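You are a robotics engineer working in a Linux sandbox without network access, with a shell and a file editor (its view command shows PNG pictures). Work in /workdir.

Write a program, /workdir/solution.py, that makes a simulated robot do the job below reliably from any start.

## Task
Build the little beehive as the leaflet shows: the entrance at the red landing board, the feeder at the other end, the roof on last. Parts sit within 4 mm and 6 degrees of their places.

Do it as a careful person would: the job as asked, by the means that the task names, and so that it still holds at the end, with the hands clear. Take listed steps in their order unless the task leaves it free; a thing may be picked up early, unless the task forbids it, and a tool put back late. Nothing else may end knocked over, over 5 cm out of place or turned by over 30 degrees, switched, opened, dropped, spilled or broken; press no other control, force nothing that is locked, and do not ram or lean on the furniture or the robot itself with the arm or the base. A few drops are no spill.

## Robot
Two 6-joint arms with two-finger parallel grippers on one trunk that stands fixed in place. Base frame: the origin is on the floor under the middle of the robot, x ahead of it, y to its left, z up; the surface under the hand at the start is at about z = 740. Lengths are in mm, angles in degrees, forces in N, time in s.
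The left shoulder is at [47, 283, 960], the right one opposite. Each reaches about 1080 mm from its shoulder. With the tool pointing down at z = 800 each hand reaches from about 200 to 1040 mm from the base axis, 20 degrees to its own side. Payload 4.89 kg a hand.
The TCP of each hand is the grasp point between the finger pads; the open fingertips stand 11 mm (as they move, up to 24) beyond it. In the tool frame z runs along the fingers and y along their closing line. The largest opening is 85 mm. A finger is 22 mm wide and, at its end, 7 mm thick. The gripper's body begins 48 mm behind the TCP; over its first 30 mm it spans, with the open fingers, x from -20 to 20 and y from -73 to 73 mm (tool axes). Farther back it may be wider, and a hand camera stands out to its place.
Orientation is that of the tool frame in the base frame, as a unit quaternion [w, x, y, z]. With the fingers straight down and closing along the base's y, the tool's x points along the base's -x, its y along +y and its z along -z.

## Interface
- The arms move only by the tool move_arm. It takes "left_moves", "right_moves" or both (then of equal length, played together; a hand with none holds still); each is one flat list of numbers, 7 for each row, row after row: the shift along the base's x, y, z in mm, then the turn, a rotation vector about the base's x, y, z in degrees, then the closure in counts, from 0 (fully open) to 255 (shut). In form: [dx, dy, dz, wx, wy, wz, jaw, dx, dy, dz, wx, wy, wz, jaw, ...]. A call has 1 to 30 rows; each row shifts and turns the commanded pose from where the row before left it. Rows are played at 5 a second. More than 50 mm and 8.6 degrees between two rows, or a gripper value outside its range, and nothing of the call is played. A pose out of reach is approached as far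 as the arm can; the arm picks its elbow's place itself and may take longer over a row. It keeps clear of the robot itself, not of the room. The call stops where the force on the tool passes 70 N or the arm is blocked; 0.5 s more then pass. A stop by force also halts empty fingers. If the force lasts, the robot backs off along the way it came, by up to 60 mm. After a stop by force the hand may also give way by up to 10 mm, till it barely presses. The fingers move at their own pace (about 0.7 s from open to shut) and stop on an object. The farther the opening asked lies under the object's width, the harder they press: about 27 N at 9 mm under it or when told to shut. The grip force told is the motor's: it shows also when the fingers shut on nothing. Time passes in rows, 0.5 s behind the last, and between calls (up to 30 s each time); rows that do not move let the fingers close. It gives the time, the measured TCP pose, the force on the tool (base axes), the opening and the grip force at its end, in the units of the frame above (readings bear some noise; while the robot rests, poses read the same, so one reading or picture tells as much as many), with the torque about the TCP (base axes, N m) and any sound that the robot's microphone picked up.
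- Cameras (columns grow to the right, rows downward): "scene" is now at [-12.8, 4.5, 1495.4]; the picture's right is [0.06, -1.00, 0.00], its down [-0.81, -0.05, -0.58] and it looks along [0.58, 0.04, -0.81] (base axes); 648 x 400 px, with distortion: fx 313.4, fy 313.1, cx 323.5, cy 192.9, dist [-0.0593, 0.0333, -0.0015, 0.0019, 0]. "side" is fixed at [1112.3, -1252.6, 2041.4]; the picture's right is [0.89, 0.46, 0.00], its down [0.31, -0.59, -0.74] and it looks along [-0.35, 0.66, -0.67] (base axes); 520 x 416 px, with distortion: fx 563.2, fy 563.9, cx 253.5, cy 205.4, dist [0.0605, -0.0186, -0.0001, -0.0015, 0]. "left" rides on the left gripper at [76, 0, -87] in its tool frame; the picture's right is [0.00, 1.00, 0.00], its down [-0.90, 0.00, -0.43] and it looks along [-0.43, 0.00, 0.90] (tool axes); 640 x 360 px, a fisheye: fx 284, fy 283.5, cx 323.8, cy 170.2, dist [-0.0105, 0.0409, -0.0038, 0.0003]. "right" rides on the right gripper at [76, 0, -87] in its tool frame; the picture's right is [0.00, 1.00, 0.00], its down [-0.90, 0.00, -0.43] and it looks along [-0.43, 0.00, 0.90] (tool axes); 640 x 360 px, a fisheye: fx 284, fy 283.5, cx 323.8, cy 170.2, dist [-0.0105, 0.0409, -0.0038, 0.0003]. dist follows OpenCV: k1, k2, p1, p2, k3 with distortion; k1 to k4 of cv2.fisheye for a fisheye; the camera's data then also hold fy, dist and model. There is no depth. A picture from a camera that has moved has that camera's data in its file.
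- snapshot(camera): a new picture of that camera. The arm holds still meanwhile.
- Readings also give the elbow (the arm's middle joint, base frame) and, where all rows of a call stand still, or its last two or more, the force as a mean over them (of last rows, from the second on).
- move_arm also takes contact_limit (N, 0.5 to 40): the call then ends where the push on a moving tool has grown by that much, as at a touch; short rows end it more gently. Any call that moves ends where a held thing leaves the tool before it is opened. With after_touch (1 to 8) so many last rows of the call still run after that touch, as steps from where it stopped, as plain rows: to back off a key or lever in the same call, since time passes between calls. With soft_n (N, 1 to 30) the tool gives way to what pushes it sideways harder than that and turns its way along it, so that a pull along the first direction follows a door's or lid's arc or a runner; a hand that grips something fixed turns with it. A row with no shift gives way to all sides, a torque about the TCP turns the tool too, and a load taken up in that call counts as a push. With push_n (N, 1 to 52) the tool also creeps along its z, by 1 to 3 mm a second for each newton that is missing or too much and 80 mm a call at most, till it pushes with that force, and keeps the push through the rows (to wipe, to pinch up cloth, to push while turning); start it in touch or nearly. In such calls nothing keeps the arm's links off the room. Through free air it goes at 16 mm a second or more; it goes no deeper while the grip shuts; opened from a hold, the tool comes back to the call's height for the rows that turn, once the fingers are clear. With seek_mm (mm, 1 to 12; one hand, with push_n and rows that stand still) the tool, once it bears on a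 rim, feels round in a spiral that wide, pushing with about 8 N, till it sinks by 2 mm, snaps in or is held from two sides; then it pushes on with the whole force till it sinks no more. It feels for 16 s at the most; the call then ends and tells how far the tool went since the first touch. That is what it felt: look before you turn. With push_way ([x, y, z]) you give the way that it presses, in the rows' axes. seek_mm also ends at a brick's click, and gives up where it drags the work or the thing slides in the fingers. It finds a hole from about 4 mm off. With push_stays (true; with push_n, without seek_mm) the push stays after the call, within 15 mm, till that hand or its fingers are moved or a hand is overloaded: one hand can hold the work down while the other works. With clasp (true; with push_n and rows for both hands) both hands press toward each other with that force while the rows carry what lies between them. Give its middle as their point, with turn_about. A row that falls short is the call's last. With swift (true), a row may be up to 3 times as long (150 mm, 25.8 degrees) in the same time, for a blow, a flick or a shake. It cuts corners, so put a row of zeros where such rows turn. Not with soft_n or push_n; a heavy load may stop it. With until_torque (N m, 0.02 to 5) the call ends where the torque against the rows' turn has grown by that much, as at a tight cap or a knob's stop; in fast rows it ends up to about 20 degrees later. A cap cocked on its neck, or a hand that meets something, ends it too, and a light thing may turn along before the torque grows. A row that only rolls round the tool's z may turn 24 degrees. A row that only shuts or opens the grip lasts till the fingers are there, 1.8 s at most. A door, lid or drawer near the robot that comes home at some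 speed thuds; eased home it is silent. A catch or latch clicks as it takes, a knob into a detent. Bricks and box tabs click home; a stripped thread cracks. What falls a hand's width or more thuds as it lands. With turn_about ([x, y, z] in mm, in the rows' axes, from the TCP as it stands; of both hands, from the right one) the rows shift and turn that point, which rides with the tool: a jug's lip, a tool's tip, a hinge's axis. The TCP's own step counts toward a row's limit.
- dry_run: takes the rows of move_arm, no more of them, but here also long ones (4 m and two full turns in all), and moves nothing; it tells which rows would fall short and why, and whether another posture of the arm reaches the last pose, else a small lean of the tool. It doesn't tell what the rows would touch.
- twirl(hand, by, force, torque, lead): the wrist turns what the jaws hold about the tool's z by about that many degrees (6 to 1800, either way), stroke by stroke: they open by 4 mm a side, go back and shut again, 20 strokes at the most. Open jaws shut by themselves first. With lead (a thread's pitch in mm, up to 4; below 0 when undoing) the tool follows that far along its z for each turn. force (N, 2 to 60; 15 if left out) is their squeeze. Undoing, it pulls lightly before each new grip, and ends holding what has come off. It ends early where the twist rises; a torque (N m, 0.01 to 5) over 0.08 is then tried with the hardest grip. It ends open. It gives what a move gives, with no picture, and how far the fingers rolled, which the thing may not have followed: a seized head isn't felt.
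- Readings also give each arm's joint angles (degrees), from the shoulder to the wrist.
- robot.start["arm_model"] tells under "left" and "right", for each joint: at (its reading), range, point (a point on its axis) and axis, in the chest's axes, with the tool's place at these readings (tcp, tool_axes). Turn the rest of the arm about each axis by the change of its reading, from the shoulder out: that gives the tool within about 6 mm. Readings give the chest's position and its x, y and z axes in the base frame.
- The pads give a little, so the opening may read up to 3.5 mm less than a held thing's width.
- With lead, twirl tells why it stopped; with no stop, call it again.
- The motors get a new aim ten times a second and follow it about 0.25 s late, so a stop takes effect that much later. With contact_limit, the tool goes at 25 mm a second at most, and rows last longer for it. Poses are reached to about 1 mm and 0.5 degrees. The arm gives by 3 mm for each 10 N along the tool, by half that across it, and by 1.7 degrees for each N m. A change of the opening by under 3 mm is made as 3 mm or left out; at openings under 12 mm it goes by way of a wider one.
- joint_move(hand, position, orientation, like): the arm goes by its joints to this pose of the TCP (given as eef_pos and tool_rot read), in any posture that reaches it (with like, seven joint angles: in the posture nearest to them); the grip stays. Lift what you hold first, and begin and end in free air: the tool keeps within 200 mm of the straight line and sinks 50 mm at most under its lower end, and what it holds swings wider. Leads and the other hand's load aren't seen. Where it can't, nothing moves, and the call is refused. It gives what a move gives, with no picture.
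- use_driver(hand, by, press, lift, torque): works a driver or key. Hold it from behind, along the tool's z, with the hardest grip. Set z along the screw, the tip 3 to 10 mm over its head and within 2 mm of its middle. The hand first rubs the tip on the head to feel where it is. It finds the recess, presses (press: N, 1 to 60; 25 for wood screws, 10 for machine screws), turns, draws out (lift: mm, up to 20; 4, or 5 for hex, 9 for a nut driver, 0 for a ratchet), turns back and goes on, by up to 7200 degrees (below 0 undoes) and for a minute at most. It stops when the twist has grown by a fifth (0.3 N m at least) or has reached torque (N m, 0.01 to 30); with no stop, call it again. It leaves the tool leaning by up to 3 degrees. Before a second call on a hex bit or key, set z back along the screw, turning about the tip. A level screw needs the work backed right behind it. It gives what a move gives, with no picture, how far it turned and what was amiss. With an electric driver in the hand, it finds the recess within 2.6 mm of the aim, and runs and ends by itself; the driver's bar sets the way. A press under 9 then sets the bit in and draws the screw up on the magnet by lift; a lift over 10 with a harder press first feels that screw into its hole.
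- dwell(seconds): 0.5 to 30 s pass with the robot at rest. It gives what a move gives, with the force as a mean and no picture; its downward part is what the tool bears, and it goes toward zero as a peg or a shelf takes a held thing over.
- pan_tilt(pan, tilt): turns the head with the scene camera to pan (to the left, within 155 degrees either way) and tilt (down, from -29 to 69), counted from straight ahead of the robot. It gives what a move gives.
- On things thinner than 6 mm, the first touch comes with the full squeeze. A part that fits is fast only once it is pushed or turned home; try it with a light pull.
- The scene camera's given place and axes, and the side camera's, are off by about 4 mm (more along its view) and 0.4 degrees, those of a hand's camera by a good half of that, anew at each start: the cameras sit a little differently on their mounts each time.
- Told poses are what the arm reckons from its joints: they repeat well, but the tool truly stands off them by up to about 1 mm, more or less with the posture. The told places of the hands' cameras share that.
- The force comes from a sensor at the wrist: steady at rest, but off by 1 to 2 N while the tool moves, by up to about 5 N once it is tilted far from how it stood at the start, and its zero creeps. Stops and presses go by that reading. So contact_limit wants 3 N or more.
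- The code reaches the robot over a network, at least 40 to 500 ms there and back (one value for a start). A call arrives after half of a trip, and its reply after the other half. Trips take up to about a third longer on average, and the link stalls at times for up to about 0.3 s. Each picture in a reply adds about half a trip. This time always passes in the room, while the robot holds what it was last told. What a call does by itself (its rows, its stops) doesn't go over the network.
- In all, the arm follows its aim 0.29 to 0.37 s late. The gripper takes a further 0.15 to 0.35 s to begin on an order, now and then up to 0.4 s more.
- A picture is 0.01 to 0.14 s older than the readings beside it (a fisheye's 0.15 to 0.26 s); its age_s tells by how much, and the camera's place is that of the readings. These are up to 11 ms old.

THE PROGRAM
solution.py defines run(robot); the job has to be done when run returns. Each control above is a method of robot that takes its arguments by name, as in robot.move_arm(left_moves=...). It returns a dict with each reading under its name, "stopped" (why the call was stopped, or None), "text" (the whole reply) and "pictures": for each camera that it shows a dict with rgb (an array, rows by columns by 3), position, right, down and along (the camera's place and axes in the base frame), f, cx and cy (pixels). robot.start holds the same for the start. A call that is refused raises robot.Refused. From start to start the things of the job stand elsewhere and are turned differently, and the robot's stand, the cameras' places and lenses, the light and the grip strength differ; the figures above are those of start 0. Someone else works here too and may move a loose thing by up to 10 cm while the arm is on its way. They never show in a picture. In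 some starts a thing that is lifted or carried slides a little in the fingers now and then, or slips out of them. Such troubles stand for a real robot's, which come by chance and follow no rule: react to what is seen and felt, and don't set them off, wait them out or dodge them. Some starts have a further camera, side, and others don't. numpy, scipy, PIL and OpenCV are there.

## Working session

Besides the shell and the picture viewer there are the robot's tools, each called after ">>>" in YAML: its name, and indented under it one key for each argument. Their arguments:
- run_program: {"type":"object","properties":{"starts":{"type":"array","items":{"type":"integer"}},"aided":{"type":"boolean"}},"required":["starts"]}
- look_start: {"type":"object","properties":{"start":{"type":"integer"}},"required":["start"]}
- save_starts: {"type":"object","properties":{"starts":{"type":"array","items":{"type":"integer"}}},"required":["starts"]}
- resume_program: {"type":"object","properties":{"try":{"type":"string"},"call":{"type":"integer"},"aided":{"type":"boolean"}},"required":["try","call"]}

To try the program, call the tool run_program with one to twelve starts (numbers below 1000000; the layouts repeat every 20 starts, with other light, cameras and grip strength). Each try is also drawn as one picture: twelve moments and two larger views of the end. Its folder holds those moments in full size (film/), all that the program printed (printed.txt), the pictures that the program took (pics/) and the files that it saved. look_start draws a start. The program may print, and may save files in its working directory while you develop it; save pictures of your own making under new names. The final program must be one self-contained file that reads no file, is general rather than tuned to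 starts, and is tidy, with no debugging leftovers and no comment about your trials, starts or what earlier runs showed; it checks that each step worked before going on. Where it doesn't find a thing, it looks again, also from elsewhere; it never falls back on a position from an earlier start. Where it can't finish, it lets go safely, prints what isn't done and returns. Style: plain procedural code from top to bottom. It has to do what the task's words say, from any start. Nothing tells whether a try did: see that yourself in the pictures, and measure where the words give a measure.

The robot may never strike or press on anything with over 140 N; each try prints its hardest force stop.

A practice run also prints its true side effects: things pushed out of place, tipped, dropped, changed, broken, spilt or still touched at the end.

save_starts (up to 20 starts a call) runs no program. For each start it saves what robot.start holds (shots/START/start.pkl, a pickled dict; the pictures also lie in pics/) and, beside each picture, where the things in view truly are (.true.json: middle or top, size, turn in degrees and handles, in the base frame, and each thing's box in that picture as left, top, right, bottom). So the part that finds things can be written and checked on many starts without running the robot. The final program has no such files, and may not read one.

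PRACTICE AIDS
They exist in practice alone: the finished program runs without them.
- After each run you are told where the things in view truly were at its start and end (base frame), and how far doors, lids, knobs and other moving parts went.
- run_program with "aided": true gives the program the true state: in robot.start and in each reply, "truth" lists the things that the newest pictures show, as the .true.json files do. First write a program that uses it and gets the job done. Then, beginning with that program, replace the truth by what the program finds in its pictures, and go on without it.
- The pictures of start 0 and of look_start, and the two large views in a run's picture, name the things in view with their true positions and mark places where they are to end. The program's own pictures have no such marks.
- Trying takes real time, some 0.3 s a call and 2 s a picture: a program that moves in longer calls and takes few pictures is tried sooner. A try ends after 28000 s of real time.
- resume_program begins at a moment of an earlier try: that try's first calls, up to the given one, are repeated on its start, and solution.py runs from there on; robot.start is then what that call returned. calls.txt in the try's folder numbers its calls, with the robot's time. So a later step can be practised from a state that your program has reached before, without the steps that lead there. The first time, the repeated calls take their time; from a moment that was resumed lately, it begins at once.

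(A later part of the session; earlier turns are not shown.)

```bash
cd /workdir; cat src/80_job.py dev/tail.py dev/ev.py dev/dv.py dev/build.sh
```

```text
# ---------------------------------------------------------------- taking and fitting a part

TRIALS = ((0, 0), (0, 0), (1.5, 0), (-1.5, 0), (0, 1.5), (0, -1.5), (3, 0), (-3, 0),
          (1.5, 1.5), (-1.5, -1.5), (1.5, -1.5), (-1.5, 1.5))  # offsets of the tries at a seat, across and along the pads


def level_spread(kind, shifts, height, lean, yaw):
    return shifts, shifts, height, lean, lean, 0.01 if kind == "cork" else yaw


def is_holding(hand, grip):
    return max(grip["width"] - 4.5, 0.5) < grip_width(hand) < grip["width"] + 3


def lose(part):
    """Forgets a part that is no longer where it was, and looks for it again."""
    last_seen = tool_pose(part["hand"]) @ part["pose"] if part["hand"] else part["pose"]
    THINGS[:] = all_but(part)
    search_for(part["kind"], last_seen)


def take(hand, part, grip):
    """Looks at the part from close by, grips it and lifts it. True if it is held."""
    if travel(hand, part["pose"] @ grip["pose"] @ shift(z=-BACK), WIDEST):
        part.setdefault("missed by", []).append(hand)
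        return False
    lean = 2 if lean_of(part["pose"]) > 5 else 0.1
    measure(part, [look(hand)], level_spread(part["kind"], 1.5, 0.3, lean, 1), THINGS)
    if part["match"] > 0.25:
        goal = part["pose"] @ grip["pose"]
        set_jaws(hand, grip["opening"])
        if not (move(hand, [goal @ shift(z=-grip["depth"] - 4)], rest=2) or move(hand, [goal], 4, 2, contact_limit=6)):
            x, _, z = (inv(tool_pose(hand)) @ goal)[:3, 3]
            set_jaws(hand, 0)
            if is_holding(hand, grip):
                part.update(hand=hand, grip=grip, home=part["pose"], pose=shift(x, 0, z) @ inv(grip["pose"]))
                move(hand, [shift(z=25) @ tool_pose(hand)], 10, 1)
                return True
            set_jaws(hand, grip["opening"])
        move(hand, [goal @ shift(z=-BACK)], 15)
    lose(part)
    return False


def adjust(base, view):
    """Corrects the pose of the hive or of a rack a little, if the view shows it well."""
    trial = dict(base)
    if fit(trial, [view], (1.2, 1.2, 0.1, 0.01, 0.01, 0.3), [trial] + all_but(base)).mean() > 0.3:
        base["pose"] = trial["pose"]


def sight(part, base):
    """Measures the part in the fingers and the base below it. False if the part is gone."""
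    hand, grip = part["hand"], part["grip"]
    if not is_holding(hand, grip):
        return False
    view, best = look(hand), (-1, None)
    pads = inv(part["pose"]) @ inv(grip["pose"]) @ grip["pads"]
    for spread in ((0.3, 0.2, 0.3, 0.15, 0.3, 0.2), (2, 0.3, 2, 0.5, 3, 0.5), (6, 0.5, 6, 1, 10, 1)):
        trial = dict(part)
        support = fit(trial, [view], spread, all_but(part), pads).mean()
        if support > best[0] + 0.08:
            best = support, trial["pose"]
    part["pose"] = best[1]
    adjust(base, view)
    return True


def height_over(part, base, seat):
    return (inv(base["pose"] @ seat) @ tool_pose(part["hand"]) @ part["pose"])[2, 3]


def lower(part, base, seat, entry):
    """Brings the held part over its seat and lowers it there by feel. True once it is home."""
    def tool_at(height, off=0.0):
        return base["pose"] @ seat @ shift(0, -off, height) @ inv(part["pose"])

    hand, drop = part["hand"], part["grip"]["drop"]
    off_wall = 12 if part["kind"] == "slide" and base is STATE["hive"] else 0
    top = base["model"]["boxes"][:, 2].max() - seat[2, 3] - part["model"]["boxes"][:, 2].min()
    if top > entry + 15:
        travel(hand, tool_at(top + 22, off_wall))
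        if not sight(part, base):
            return False
    else:
        travel(hand, tool_at(top + 25, off_wall), rest=0)
    for across, along in TRIALS:
        move(hand, [tool_at(entry + 12, off_wall / 2)], 10, 3, contact_limit=8)
        if not sight(part, base):
            return False
        closing = unit(tool_at(0)[:3, 1] * vec(1, 1, 0))
        offset = shift(*(along * closing + across * np.cross(closing, (0, 0, 1))))
        move(hand, [offset @ tool_at(entry + 4)], 4, 2, contact_limit=8)
        poses, end = [tool_pose(hand)], drop or -3
        for height, step in ((entry - 5, 1.5), (min(3, entry - 5), 5), (end, 1.5)):
            poses += route(hand, poses[-1], offset @ tool_at(max(height, end)), step)
        play(hand, poses[1:], contact_limit=10)
        height = height_over(part, base, seat)
        if height < max(drop + 2.5, min(entry / 2, 14)):
            return True
        move(hand, [shift(z=max(entry + 18 - height, 3)) @ tool_pose(hand)], 10)
    return False


def let_go(part):
    hand = part["hand"]
    part.update(hand=None, pose=tool_pose(hand) @ part["pose"])
    set_jaws(hand, part["grip"]["width"] + RELEASE)
    move(hand, [tool_pose(hand) @ shift(z=-BACK)], 10)
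    set_jaws(hand, WIDEST)


def put_back(part):
    """Sets a part that doesn't go in down where it was taken from."""
    hand, home = part["hand"], part["home"] @ inv(part["pose"])
    move(hand, [shift(z=30) @ tool_pose(hand)], 10)
    travel(hand, shift(z=100) @ home)
    move(hand, [shift(z=-2) @ home], 3, contact_limit=6)
    let_go(part)


def sits(hand, part, base, seat):
    """Checks in a picture that the part is in its place."""
    view = look(hand)
    part["pose"] = base["pose"] @ seat
    adjust(base, view)
    part["pose"] = base["pose"] @ seat
    measure(part, [view], level_spread(part["kind"], 1, 1.5, 0.7, 1), THINGS)
    miss = step_of(inv(base["pose"] @ seat) @ part["pose"])
    return part["match"] > 0.2 and np.linalg.norm(miss[:3]) < 3.5 and np.linalg.norm(miss[3:]) < 4


def deliver(part, base, seat, entry):
    """Fits the held part into its seat, lets go and checks it. True if it sits there."""
    hand = part["hand"]
    take_over(hand)
    if lower(part, base, seat, entry):
        let_go(part)
        if sits(hand, part, base, seat):
            return True
        if part["match"] <= 0.2:
            lose(part)
    elif is_holding(hand, part["grip"]):
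        put_back(part)
    else:
        lose(part)
    return False


def join_hive(part, seat):
    """Makes the seated part a piece of the hive's model."""
    hive, model = STATE["hive"], part["model"]
    ends = np.stack([apply(seat, model["boxes"][:, :, i]) for i in (0, 1)], 2)
    edges = np.c_[apply(seat, model["edges"][:, :3]), model["edges"][:, 3:] @ seat[:3, :3].T]
    hive["model"] = {"boxes": np.vstack([hive["model"]["boxes"], np.sort(ends, 2)]),
                     "edges": np.vstack([hive["model"]["edges"], edges])}
    THINGS[:] = all_but(part)


# ---------------------------------------------------------------- the job

def lying_slides():
    return [slide for slide in loose_parts("slide") if lean_of(slide["pose"]) > 10]


def pick_up_slide():
    """A lying slide can only be taken by its edges. Takes it so, on its way to the holder where it will stand."""
    for rack in loose_parts("post rack"):
        for _ in range(3):
            obstacles = [thing for thing in THINGS if thing["kind"] not in ("post", "slide")]
            burden = {hand: sum(crossing(other, post["pose"]) for post in loose_parts("post"))
                      for hand, other in (HANDS, HANDS[::-1])}
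            option = choose(lying_slides(), edge_grips(), rack, [turn(z=90), turn(z=-90)], obstacles, burden)
            if option:
                hand, slide, grip, slide["seat"] = option
                take(hand, slide, grip)


def stand_slide():
    """Stands a slide that is held by its edges in its holder."""
    for slide in [thing for thing in THINGS if thing["hand"]]:
        deliver(slide, loose_parts("post rack")[0], slide["seat"], 20)


def fit_part(kind, seat):
    """Fits a part of this kind into its seat in the hive, trying anew after each mishap. True if it sits there."""
    hive, (entry, turns) = STATE["hive"], FITS[kind]
    for _ in range(6):
        if kind == "slide":
            pick_up_slide()
        if kind != "post":
            stand_slide()
        if not loose_parts(kind) and not search_for(kind):
            return False
        parts = loose_parts(kind)
        parts = [part for part in parts if distance(part["pose"], hive["pose"] @ seat) < 60] or parts
        obstacles = [thing for thing in THINGS if thing["kind"] != kind]
        option = choose(parts, grips_of(kind), hive, [seat @ turn(z=yaw) for yaw in turns], obstacles)
        if not option:
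            lose(parts[0])
            continue
        hand, part, grip, turned_seat = option
        if hive["measured by"] != hand:
            measure_hive(hand)
        if take(hand, part, grip) and deliver(part, hive, turned_seat, entry):
            join_hive(part, turned_seat)
            return True
    return False


def build_hive():
    """Works through the leaflet's steps. Gives those that are left undone."""
    STATE["hive"] = first_sight()
    if not STATE["hive"]:
        return STEPS
    THINGS.append(STATE["hive"])
    survey()
    pick_up_slide()
    done = 0
    while done < len(STEPS) and fit_part(*STEPS[done]):
        done += 1
    for part in [thing for thing in THINGS if thing["hand"]]:
        take_over(part["hand"])
        put_back(part)
    park(STATE["working"])
    return STEPS[done:]


def run(robot):
    begin(robot)
    left = build_hive()
    print("Not fitted: " + ", ".join(kind for kind, _ in left) if left else "The hive is built.")


# ---- development hooks
import pickle as _pk, time as _time, traceback as _tb
np.set_printoptions(suppress=True, precision=2, linewidth=170)
def fmt(T): return np.round(np.r_[T[:3, 3], Rotation.from_matrix(T[:3, :3]).as_euler('xyz', degrees=True)], 1).tolist()
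def _r(v, n=1): return np.round(np.array(v, float), n).tolist()
_LOG = open('log.txt', 'a'); _D = [0]; _N = [0]; _C = [0]; _T0 = _time.time()
def log(*a): print('%6.1f' % STATE.get('reading', {}).get('clock', 0), ' ' * _D[0], *a, file=_LOG, flush=True)
_look = look
_TR = [None]
def look(hand):
    r = STATE["robot"].snapshot(camera=hand); _TR[0] = r.get('truth')
    v = make_view(hand, r["pictures"][hand], STATE["reading"][hand + "_eef_pos"], grip_width(hand)); _C[0] += 1
    _N[0] += 1
    keep = {k: v[k] for k in ('camera', 'told', 'tool', 'opening', 'focal', 'centre', 'dist', 'fisheye')}
    _pk.dump(dict(view=keep, png=cv2.imencode('.png', v['raw'])[1], mount=dict(MOUNT), things=[{k: t[k] for k in t if k != 'model' or t['model'] is not MODELS.get(t['kind'])} for t in THINGS], clock=STATE['reading'].get('clock'), truth=_TR[0]), open('view%03d.pkl' % _N[0], 'wb'))
    v['n'] = _N[0]
    p = held_by(hand); x = ''
    if p and _TR[0]:
        P = tool_pose(hand) @ p['pose']; c = apply(P, centre_of(p['model'])); t = min(_TR[0], key=lambda t: np.linalg.norm(c - t['centre']))
        x = 'TRUE %s off %s yaw %s tilt %s' % (t['name'], _r(t['centre'] - c), _r(wrap(t['yaw'] - yaw_of(P))), t['tilt'])
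    log('LOOK', _N[0], hand, x)
    return v
_make_view = make_view
def make_view(camera, picture, *a, **k):
    v = _make_view(camera, picture, *a, **k); v['raw'] = picture['rgb']; return v
_call = call; _A = [None]
def call(name, **a):
    for h in HANDS:
        if h + '_moves' in a:
            _A[0] = tool_pose(h)
            for r in np.reshape(a[h + '_moves'], (-1, 7)):
                p = _A[0][:3, 3] + r[:3]; _A[0] = turn(*r[3:6]) @ _A[0]; _A[0][:3, 3] = p
    st = _call(name, **a); _C[0] += 1
    for h in HANDS:
        if h + '_moves' in a:
            R = STATE['reading']; T = tool_pose(h); A = _A[0]
            log('.', _C[0], h[0], len(a[h + '_moves']) // 7, 'cl%s' % a['contact_limit'] if 'contact_limit' in a else '', _r(T[:3, 3]), 'err', _r(T[:3, 3] - A[:3, 3]), _r(step_of(T @ inv(A))[3:]), 'F', _r(felt(h)), _r(R[h + '_ft_torque'], 2), 'w', _r(grip_width(h)), _r(R[h + '_grip_force'], 0),
                ('STOP ' + str(st).replace('the force on the tool changed by as much as was asked; the commanded pose now lies on the', '').replace('stopped in ', '')[:(30 if 'as was asked' in str(st) else 300)]) if st else ('SHORT ' + R['text'][R['text'].find('out of reach'):][:200].replace('\n', ' ') if 'out of reach' in R['text'] else ''), *[l[:200] for l in R['text'].split('\n') if 'sound' in l.lower() or 'hear' in l.lower()])
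    return st
_fit = fit
def fit(thing, views, spread, others=(), pivot=np.eye(4), search=True):
    p = thing['pose']; s = _fit(thing, views, spread, others, pivot, search)
    if not _Q[0]: log('fit', thing['kind'], thing['hand'] or '', 'd', _r(step_of(inv(p @ pivot) @ thing['pose'] @ pivot), 2), 'sup %.2f n %d' % (s.mean(), len(s)), fmt(thing['pose']))
    return s
_Q = [0]
def _short(x):
    if isinstance(x, dict): return x.get('kind', 'view') + (str(fmt(x['pose'])) + ('m%.2f' % x['match'] if 'match' in x else '') if 'kind' in x else '') if 'width' not in x else 'grip' + str(fmt(x['pose']))
    if isinstance(x, np.ndarray): return str(fmt(x)) if x.shape == (4, 4) else str(_r(x)) if x.size < 8 else 'array'
    if isinstance(x, (list, tuple)): return '(' + ', '.join(_short(i) for i in x[:6]) + ')'
    if isinstance(x, float): return '%.2f' % x
    return str(x)
def _wrap(name, quiet=False, args=True):
    if name not in globals(): return
    f = globals()[name]
    def g(*a, **k):
        log('>', name, _short(a[:3]) if args else ''); _D[0] += 1; _Q[0] += quiet
        try: r = f(*a, **k)
        finally: _D[0] -= 1; _Q[0] -= quiet
        log('<', name, _short(r), *([_short(a[1])] if name in ('sits', 'take') else []))
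        return r
    globals()[name] = g
for _n in 'fit_part take lower let_go sits park survey search_for lose put_back measure_hive deliver sight'.split(): _wrap(_n)
for _n in 'find find_leaflet find_floor find_post_rack'.split(): _wrap(_n, True, False)
_wrap('choose', args=False)
_wic = way_is_clear
def way_is_clear(*a):
    r = _wic(*a); _C[0] += 1
    if not r: log('DRY-F', a[0], fmt(a[1]), fmt(a[2]))
    return r
_ho = height_over
def height_over(*a):
    r = _ho(*a); log('height %.2f' % r); return r
_run = run
def run(robot):
    try: _run(robot)
    except Exception: log(_tb.format_exc()); raise
    finally: log('END real %.0f cpu %.0f' % (_time.time() - _T0, _time.process_time()))
import sys,re
# events of a run: retries, losses, loose fits adopted
for run in sys.argv[1:]:
    L=open('/workdir/runs/%s/log.txt'%run).read().split('\n'); print('#',run,L[-2][7:]); out=[]; cur=None
    for i,l in enumerate(L):
        t=l[7:].strip()
        if t.startswith('> fit_part'): cur=[t[12:].split(',')[0]+'@'+l[:6].strip()]; out.append(cur)
        if cur is None: cur=['pre']; out.append(cur)
        if t.startswith('height'): cur.append('h%.1f'%float(t[7:]))
        elif t.startswith('> lose'): cur.append('LOSE')
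        elif t.startswith('> put_back'): cur.append('PUTBACK')
        elif re.match(r'< (take|sits|sight|lower|search_for) False',t): cur.append(t.split()[1].upper()+'-F')
        elif 'SHORT' in t: cur.append('SHORT')
        elif 'STOP' in t and ' cl' not in t[:20]: cur.append('STOP(%s)'%t.split('STOP')[1][:70])
    print(' | '.join(' '.join(c) for c in out))
import sys
exec(open('/workdir/dev/lib.py').read())
# dv.py run scale n... : each view with the things as the program knew them just after it
run=sys.argv[1]; sc=float(sys.argv[2]); ims=[]
for n in sys.argv[3:]:
    v=loadn(run,int(n)); MOUNT.update(v['mount']); th=things_of(v)
    ims.append(draw(v,[t for t in th if t['kind'] not in('table','rack') and t['hand'] in (None,v['camera'])],th,sc=sc,crop=False))
cv2.imwrite('/workdir/v/a.png',pack(ims,1930))
#!/bin/bash
# usage: build.sh [extra files...]; with none, the final program
cd /workdir; cat src/*.py "$@" > solution.py; python -m py_compile solution.py && wc -l solution.py
```

```bash
cd /workdir; python dev/ev.py 013_start{13,15,16,17,18,20,22,23,27,29,31,34} | cut -c1-1800; cat dev/lib.py
```

```text
# 013_start13  END real 1577 cpu 109
pre | post@88.9 h-0.2 | post@143.4 h0.2 | post@187.2 h0.5 | post@234.9 h-0.4 | side wall@279.6 h-0.8 | side wall@323.2 STOP( row 5 (left hand): the held thing left the tool; the commanded pose i) SIGHT-F LOWER-F LOSE h-1.2 | plain wall@460.9 h-0.5 | entrance wall@504.8 h0.1 | slide@549.3 h-0.2 | feeder@593.4 h0.1 | frame@641.1 h5.7 | frame@704.3 h5.8 | frame@744.3 h-0.1 | frame@786.0 h-0.6 | frame@826.8 h-0.5 | crown board@868.0 h-0.2 | cork@906.3 h-0.7 | roof@945.1 STOP( row 16 (left hand): the held thing left the tool; the commanded pose ) SIGHT-F LOWER-F LOSE LOSE SEARCH_FOR-F TAKE-F LOSE SEARCH_FOR-F TAKE-F LOSE SEARCH_FOR-F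 TAKE-F LOSE SEARCH_FOR-F TAKE-F LOSE TAKE-F
# 013_start15  END real 1432 cpu 58
pre | post@85.5 h0.2 | post@143.8 h-0.6 | post@191.7 h-1.2 | post@239.1 h-0.7 | side wall@287.1 STOP( row 5 (left hand): the held thing left the tool; the commanded pose i) SIGHT-F LOWER-F LOSE h0.8 | side wall@425.0 h-0.3 | plain wall@470.5 h-0.8 | entrance wall@518.0 h1.2 SITS-F h-1.3 SITS-F h-0.8 SITS-F h-0.6 SITS-F h-0.5 | slide@739.4 h-0.4 | feeder@782.0 h8.5 h-0.3 | frame@839.1 h6.6 | frame@880.6 h6.6 | frame@919.3 h0.8 | frame@960.6 h-0.5 | frame@1001.6 h-1.0 | crown board@1041.8 h12.4 h14.7 h14.8 h13.4 h13.1 h13.4 h16.1 h12.3 h14.6 SHORT SHORT h10.9 SHORT SHORT SHORT h22.0 SHORT SHORT SHORT h22.3 LOWER-F PUTBACK SHORT SHORT SHORT LOSE SHORT SHORT SHORT SHORT SHORT SHORT SHORT SHORT SHORT SEARCH_FOR-F TAKE-F SHORT SHORT SHORT SHORT SHORT SHORT SEARCH_FOR-F
# 013_start16  END real 1009 cpu 41
pre | post@78.4 h-0.2 | post@129.8 h-0.4 | post@171.1 h-0.4 | post@214.0 h-0.6 | side wall@254.7 h-1.2 | side wall@298.1 h-1.1 | plain wall@336.8 h-1.2 | entrance wall@380.6 h0.8 | slide@421.1 h0.2 | feeder@481.4 STOP( row 1 (right hand): the held thing left the tool; the commanded pose ) SIGHT-F LOWER-F LOSE h-1.2 | frame@561.7 h7.0 | frame@597.7 h5.4 | frame@632.0 h0.0 | frame@669.6 h-0.1 | frame@707.3 STOP( row 6 (right hand): the held thing left the tool; the commanded pose ) SIGHT-F LOWER-F LOSE h0.5 | crown board@774.9 STOP( row 3 (right hand): the held thing left the tool; the commanded pose ) SIGHT-F LOWER-F LOSE h-0.2 | cork@888.2 h-0.1 | roof@923.3 h0.4
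# 013_start17  END real 1074 cpu 38
pre | post@93.6 h0.0 | post@171.3 h-0.2 | post@217.3 h13.3 h13.1 h-0.4 | post@288.8 h-0.5 | side wall@337.2 h-0.5 | side wall@412.2 h-1.0 | plain wall@460.8 h-0.9 | entrance wall@512.0 h0.9 | slide@559.7 h0.1 | feeder@629.9 h0.1 | frame@680.6 h7.0 | frame@727.1 h6.1 | frame@769.0 h0.3 | frame@813.7 h-0.1 | frame@857.6 h-0.5 | crown board@900.4 h-0.5 | cork@941.4 h2.4 | roof@981.3 h0.8
# 013_start18  END real 919 cpu 36
pre | post@78.9 h-0.2 | post@148.0 h-0.3 | post@189.9 h-0.7 | post@232.8 h-0.3 | side wall@274.1 h-1.0 | side wall@338.9 h-1.3 | plain wall@381.1 h-1.0 | entrance wall@424.5 h0.4 | slide@465.8 h0.7 | feeder@527.6 h0.6 | frame@571.5 h6.3 | frame@610.4 h5.9 | frame@645.0 h0.4 | frame@682.4 h1.3 | frame@719.9 h0.1 | crown board@757.4 h0.0 | cork@791.0 h0.2 | roof@825.3 h0.6
# 013_start20  END real 1098 cpu 38
pre | post@131.8 h-0.5 | post@179.1 h13.9 h-0.5 | post@233.9 h-0.8 | post@281.9 h-0.7 | side wall@327.4 h8.8 h-1.1 | side wall@411.4 h-1.0 | plain wall@457.4 h-1.3 | entrance wall@505.7 h0.0 | slide@551.1 h0.0 | feeder@618.4 h0.7 | frame@666.5 h6.3 | frame@706.6 h5.5 | frame@745.8 h0.1 | frame@788.7 h-0.2 | frame@830.5 h0.2 | crown board@871.8 h-0.9 | cork@910.6 h0.8 | roof@949.4 h0.8
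# 013_start22  END real 1111 cpu 40
pre | post@130.1 h-1.0 | post@174.2 h-0.1 | post@221.9 h-0.2 | post@269.7 h0.3 | side wall@313.9 h3.2 h-0.6 | side wall@392.7 h-0.4 | plain wall@434.8 h-0.8 | entrance wall@482.4 h0.8 SITS-F h-0.1 | slide@588.5 h1.0 | feeder@636.4 h-0.4 | frame@679.2 h6.2 | frame@719.1 h5.5 | frame@757.6 h0.6 | frame@798.5 h0.2 | frame@840.1 h0.2 | crown board@881.7 h-0.1 | cork@918.4 h0.2 | roof@956.6 h0.3
# 013_start23  END real 1023 cpu 41
pre | post@83.1 h-0.9 | post@141.0 h0.1 | post@183.9 h-0.2 | post@228.3 h0.2 | side wall@270.6 h-0.8 | side wall@315.1 h-0.7 | plain wall@355.9 h-1.0 | entrance wall@401.6 h1.0 SITS-F h-0.7 | slide@501.7 h30.8 h-0.4 | feeder@551.4 h-0.7 | frame@596.2 h7.2 | frame@636.2 h5.3 | frame@673.9 h-0.4 | frame@712.6 h-0.2 | frame@751.3 h-0.6 | crown board@790.5 h-0.7 | cork@826.8 LOSE TAKE-F LOSE TAKE-F LOSE TAKE-F LOSE TAKE-F LOSE TAKE-F LOSE TAKE-F
# 013_start27  END real 1352 cpu 45
pre | post@94.7 h-0.2 | post@173.0 h-0.5 | post@220.1 h-0.7 | post@272.3 h-0.6 | side wall@320.3 h-1.1 | side wall@391.2 h44.4 h47.1 h46.5 h47.1 h46.7 h46.9 h46.5 h46.7 h46.5 h46.1 h45.9 h45.8 LOWER-F PUTBACK LOSE TAKE-F h0.5 | plain wall@691.1 h-0.2 | entrance wall@742.9 h0.3 | slide@790.6 h0.1 | feeder@861.6 h0.4 | frame@912.3 h5.5 | frame@959.6 h6.5 | frame@1002.1 h-0.2 | frame@1047.3 h0.4 | frame@1092.1 h-0.1 | crown board@1136.8 h-0.6 | cork@1178.2 LOSE TAKE-F h1.1 | roof@1258.7 h5.1
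# 013_start29  END real 1400 cpu 56
pre | post@128.9 h0.2 | post@185.0 h0.2 | post@230.7 h0.2 | post@280.4 h-0.2 | side wall@327.2 h20.0 h20.1 h3.2 h-1.4 | side wall@439.3 h-0.9 | plain wall@487.9 h-0.6 | entrance wall@533.2 h1.1 SITS-F h-0.0 SITS-F h-0.9 SITS-F h-0.8 | slide@725.2 h33.5 h33.6 h33.7 h33.8 h33.8 h34.0 h33.9 h34.0 h34.3 h34.2 h34.6 h34.4 LOWER-F PUTBACK h46.2 h45.7 h45.8 h46.0 h46.0 h45.9 h46.0 h46.1 h46.0 h46.0 h46.0 h46.1 LOWER-F PUTBACK LOSE TAKE-F LOSE TAKE-F LOSE TAKE-F LOSE TAKE-F LOSE TAKE-F
# 013_start31  END real 1267 cpu 60
pre | post@120.0 h-0.1 | post@160.8 h-0.7 | post@200.3 h-0.5 | post@243.8 h-0.2 | side wall@284.3 h2.7 h-1.1 | side wall@361.9 h-1.2 | plain wall@403.6 h-1.9 | entrance wall@447.4 h0.2 | slide@488.4 h0.2 | feeder@533.0 h1.0 | frame@582.2 h5.1 | frame@636.4 h5.4 | frame@671.1 h0.1 | frame@708.9 h0.7 | frame@746.5 h0.8 | crown board@783.1 h-0.5 | cork@817.9 STOP( row 21 (right hand): the force on the tool passed its limit at 76 N () TAKE-F STOP( row 4 (left hand): the force on the tool passed its limit at 74 N (th) TAKE-F STOP( row 14 (left hand): the force on the tool passed its limit at 77 N (t) TAKE-F STOP( row 4 (right hand): the force on the tool passed its limit at 74 N (t) TAKE-F h5.0 h4.6 h10.8 h4.7 h4.7 h4.1 | roof@959.5 STOP( row 17 (left hand): the held thing left the tool; the commanded pose ) SIGHT-F LOWER-F LOSE SEARCH_FOR-F SEARCH_FOR-F
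# 013_start34  END real 1220 cpu 42
pre | post@123.9 h-0.7 | post@167.0 h-0.3 | post@212.3 h-0.4 | post@257.4 h-0.3 | side wall@303.4 h3.5 h-1.5 | side wall@376.5 h-1.3 | plain wall@416.2 h-1.3 | entrance wall@461.4 h0.5 SITS-F h-0.4 SITS-F h-1.0 SITS-F h-0.9 SITS-F h-0.7 | slide@670.0 h-0.4 | feeder@709.7 h-0.1 | frame@754.1 h4.6 | frame@794.5 h5.2 | frame@829.8 h0.2 | frame@868.5 h0.3 | frame@907.1 h-0.6 | crown board@945.5 h-0.6 | cork@981.3 h-0.1 | roof@1016.8 h0.5
import glob, pickle, sys
for _f in sorted(glob.glob('/workdir/src/*.py')):
    exec(compile(open(_f).read(), _f, 'exec'))
def qpose(st, h):
    q = st[h+'_tool_rot']; T = shift(*st[h+'_eef_pos']); T[:3, :3] = Rotation.from_quat([q[1], q[2], q[3], q[0]]).as_matrix(); return T
def loadv(f, h=None):
    d = pickle.load(open(f, 'rb')); st = d['state']
    if h is None: h = min(('left', 'right'), key=lambda h: np.linalg.norm(np.array(st[h+'_eef_pos'])-d['pic']['position']))
    v = make_view(h, d['pic'], st[h+'_eef_pos'], st[h+'_grip_width']); v['raw'] = d['pic']['rgb']; v['name'] = f.split('/')[-1][:-4]; v['state'] = st
    return v
def draw(view, things, others=(), sc=3, crop=True, gamma=0.8):
    raw = view.get('raw', (view['rgb']*255).astype(np.uint8))
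    im = cv2.resize((255*(raw[:, :, ::-1]/255.)**gamma).astype(np.uint8), None, fx=sc, fy=sc, interpolation=cv2.INTER_CUBIC)
    allp = []
    for t in things:
        for s in gather([view], t, list(things)+list(others), 4):
            miss, trust = pull(s, np.zeros(len(s['local'])), 0.8)
            for p, tr in zip(s['pixels'], trust):
                q = (p+.5)*sc-.5; allp.append(q)
                cv2.circle(im, (int(q[0]*16), int(q[1]*16)), 16, (255, 255, 0) if tr > .25 else (255, 0, 255), -1, cv2.LINE_AA, 4)
    if crop and allp:
        a = np.maximum(np.min(allp, 0)-25, 0).astype(int); b = (np.max(allp, 0)+25).astype(int)
        im = im[a[1]:b[1], a[0]:b[0]]
    im = im[::-1, ::-1].copy() if view['fisheye'] else im.copy()
    cv2.putText(im, view.get('name', ''), (3, 14), 0, .5, (0, 255, 255), 1)
    return im
def pack(ims, W=1900):
    rows = [[]]
    for i in ims:
        if i.shape[1] > W: i = i[:, :W-2]
        if sum(k.shape[1]+2 for k in rows[-1])+i.shape[1]+2 > W: rows.append([])
        rows[-1].append(i)
    out = []
    for l in rows:
        if not l: continue
        H = max(i.shape[0] for i in l); r = np.hstack([cv2.copyMakeBorder(i, 0, H-i.shape[0]+2, 0, 2, 0) for i in l]); out.append(r)
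    W = max(r.shape[1] for r in out)
    return np.vstack([cv2.copyMakeBorder(r, 0, 0, 0, W-r.shape[1], 0) for r in out])
def ortho(view, pose, ra, rb, sc=4, grid=10, gamma=.7):
    s = np.arange(ra[0], ra[1], 1/sc); t = np.arange(rb[1], rb[0], -1/sc)
    P = np.stack(np.broadcast_arrays(s[None, :], t[:, None], 0.), -1)
    uv = project(view, apply(pose, P)).astype(np.float32)
    raw = view.get('raw', (view['rgb']*255).astype(np.uint8))
    im = cv2.remap((255*(raw[:, :, ::-1]/255.)**gamma).astype(np.uint8), uv[..., 0], uv[..., 1], cv2.INTER_CUBIC)
    ov = im.copy()
    for v in np.arange(np.ceil(ra[0]/grid)*grid, ra[1], grid):
        x = int(round((v-ra[0])*sc)); cv2.line(ov, (x, 0), (x, im.shape[0]), (255, 255, 0), 1)
    for v in np.arange(np.ceil(rb[0]/grid)*grid, rb[1], grid):
        y = int(round((rb[1]-v)*sc)); cv2.line(ov, (0, y), (im.shape[1], y), (255, 255, 0), 1)
    im = cv2.addWeighted(im, .78, ov, .22, 0)
    lab = grid*max(1, int(np.ceil(36/(grid*sc))))
    for v in np.arange(np.ceil(ra[0]/lab)*lab, ra[1], lab): cv2.putText(im, '%d' % v, (int((v-ra[0])*sc)-8, 10), 0, .35, (0, 255, 255), 1)
    for v in np.arange(np.ceil(rb[0]/lab)*lab, rb[1], lab): cv2.putText(im, '%d' % v, (0, int((rb[1]-v)*sc)+4), 0, .35, (0, 255, 255), 1)
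    return im
def fmt(T): return np.round(np.r_[T[:3, 3], Rotation.from_matrix(T[:3, :3]).as_euler('xyz', degrees=True)], 2).tolist()
np.set_printoptions(suppress=True, precision=2, linewidth=170)
def dimfit(builder, dims, groups, free, its=4, others=()):
    """groups: (views, pose, hand, spread); builder(dims) -> model; fits the dims named in free"""
    things = [dict(kind='x', model=builder(dims), pose=g[1], hand=g[2]) for g in groups]
    for it in range(its):
        m0 = builder(dims); 
        for t in things: t['model'] = m0
        dE = []
        for k in free:
            d = dict(dims); d[k] += 1e-4; e = builder(d)['edges']
            if e.shape != m0['edges'].shape:
                d[k] -= 2e-4; e = builder(d)['edges']; dE.append(-(e[:, :3]-m0['edges'][:, :3])/1e-4)
            else: dE.append((e[:, :3]-m0['edges'][:, :3])/1e-4)
        terms = []; n = len(free)+6*len(things)
        for i, (t, g) in enumerate(zip(things, groups)):
            if it == 0: fit(t, g[0], g[3], list(things)+list(others))
            for s in gather(g[0], t, list(things)+list(others), 6):
                J = np.zeros((len(s['local']), n)); J[:, len(free)+6*i:len(free)+6*i+6] = offset_slopes(s, np.eye(4))
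                for j, de in enumerate(dE):
                    s2 = dict(s); s2['local'] = s['local']+.05*de[s['index']]
                    J[:, j] = edge_offsets(s2, pose_in(s['view'], t), eye_of(s['view']))/.05
                terms.append((s, J))
        sp = np.r_[np.full(len(free), 3.), np.ravel([np.maximum(g[3], 1e-3) for g in groups])]; x = np.zeros(n)
        for _ in range(8):
            A, b = np.diag(sp**-2), -x/sp**2
            for s, J in terms:
                miss, tr = pull(s, J@x, [2.5, 1.5, 1, 1, 1, 1, 1, 1][it]); A = A+(J.T*tr)@J; b = b+(J.T*tr)@miss
            x = x+np.linalg.solve(A, b)
        for j, k in enumerate(free): dims[k] += x[j]
        for i, t in enumerate(things): t['pose'] = t['pose']@nudge(x[len(free)+6*i:len(free)+6*i+6])
    sd = np.sqrt(np.diag(np.linalg.inv(A)))*.5
    print({k: '%.2f+-%.2f' % (dims[k], sd[j]) for j, k in enumerate(free)})
    m0 = builder(dims)
    for t in things: t['model'] = m0; print('  pose', fmt(t['pose']))
    return things
OFF={0:(0,0),5:(0,0),16:(0,0),19:(0,0),1:(0,-50),18:(0,-50),2:(-50,-100),7:(-50,-100),17:(-50,-100),3:(-100,0),8:(-100,0),12:(-100,0),4:(100,0),9:(100,0),10:(100,0),14:(100,0),15:(100,0),6:(-50,0),11:(-100,100),13:(-100,100)}
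def loadn(run, n):
    d = pickle.load(open('/workdir/runs/%s/view%03d.pkl' % (run, n), 'rb')); v = dict(d['view'])
    v['raw'] = cv2.imdecode(d['png'], 1); rgb = cv2.GaussianBlur(v['raw'].astype(np.float32) / 255, (0, 0), 0.7)
    v.update(rgb=rgb, lab=cv2.cvtColor(rgb, cv2.COLOR_RGB2Lab) * np.float32([1, 1.3, 1.3]), name='%s:%d' % (run, n), mount=d['mount'], things=d['things'], clock=d['clock'], truth=d.get('truth'))
    return v
def ray(v, px):
    px = vec(639-px[0], 359-px[1]); from scipy.optimize import least_squares
    r = least_squares(lambda a: to_pixels(v, vec(a[0], a[1], 1))-px, [0.01, 0.01]).x
    E = eye_of(v); return E[:3, 3], unit(E[:3, :3]@vec(*r, 1))
def onz(v, px, z=740):
    o, d = ray(v, px); return o+d*(z-o[2])/d[2]
def tri(*obs):
    A = np.zeros((3, 3)); b = np.zeros(3)
    for v, px in obs:
        o, d = ray(v, px); M = np.eye(3)-np.outer(d, d); A += M; b += M@o
    return np.linalg.solve(A, b)
def things_of(v):
    return [dict(t, model=t.get('model', MODELS.get(t['kind']))) for t in v['things']]
class FakeRobot: pass
def fake(start):
    r = FakeRobot(); r.start = pickle.load(open('/workdir/shots/%d/start.pkl' % (start % 20), 'rb')); begin(r); return r
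def topmap(things, centre, half=220, sc=2, extra=()):
    im = np.full((int(2*half*sc),)*2+(3,), 255, np.uint8)
    def px(P): return np.c_[(half-(P[:, 1]-centre[1]))*sc, (half-(P[:, 0]-centre[0]))*sc].astype(np.int32)
    cols = {'slide': (0, 0, 255), 'feeder': (0, 160, 0), 'leaflet': (128, 128, 128), 'side wall': (255, 0, 0), 'floor': (0, 120, 200)}
    for pose, boxes, c in [(t['pose'], t['model']['boxes'], cols.get(t['kind'], (60, 80, 100))) for t in things if t['kind'] != 'table' and not t['hand']]+[(p, b, (255, 0, 255)) for p, b in extra]:
        for b in boxes: cv2.polylines(im, [cv2.convexHull(px(apply(pose, corners_of(b[None]))))], True, c, 1, cv2.LINE_AA)
    return im
def why(pose, opening, obstacles):
    b = hand_boxes(opening)
    return [(t['kind'], round(g, 1), round(g2, 1)) for t in obstacles for g, g2 in [(clearance(pose, b, [t], -BACK*pose[:3, 2]), clearance(pose, b, [t], (0, 0, 200)))] if min(g, g2) < 5]
```

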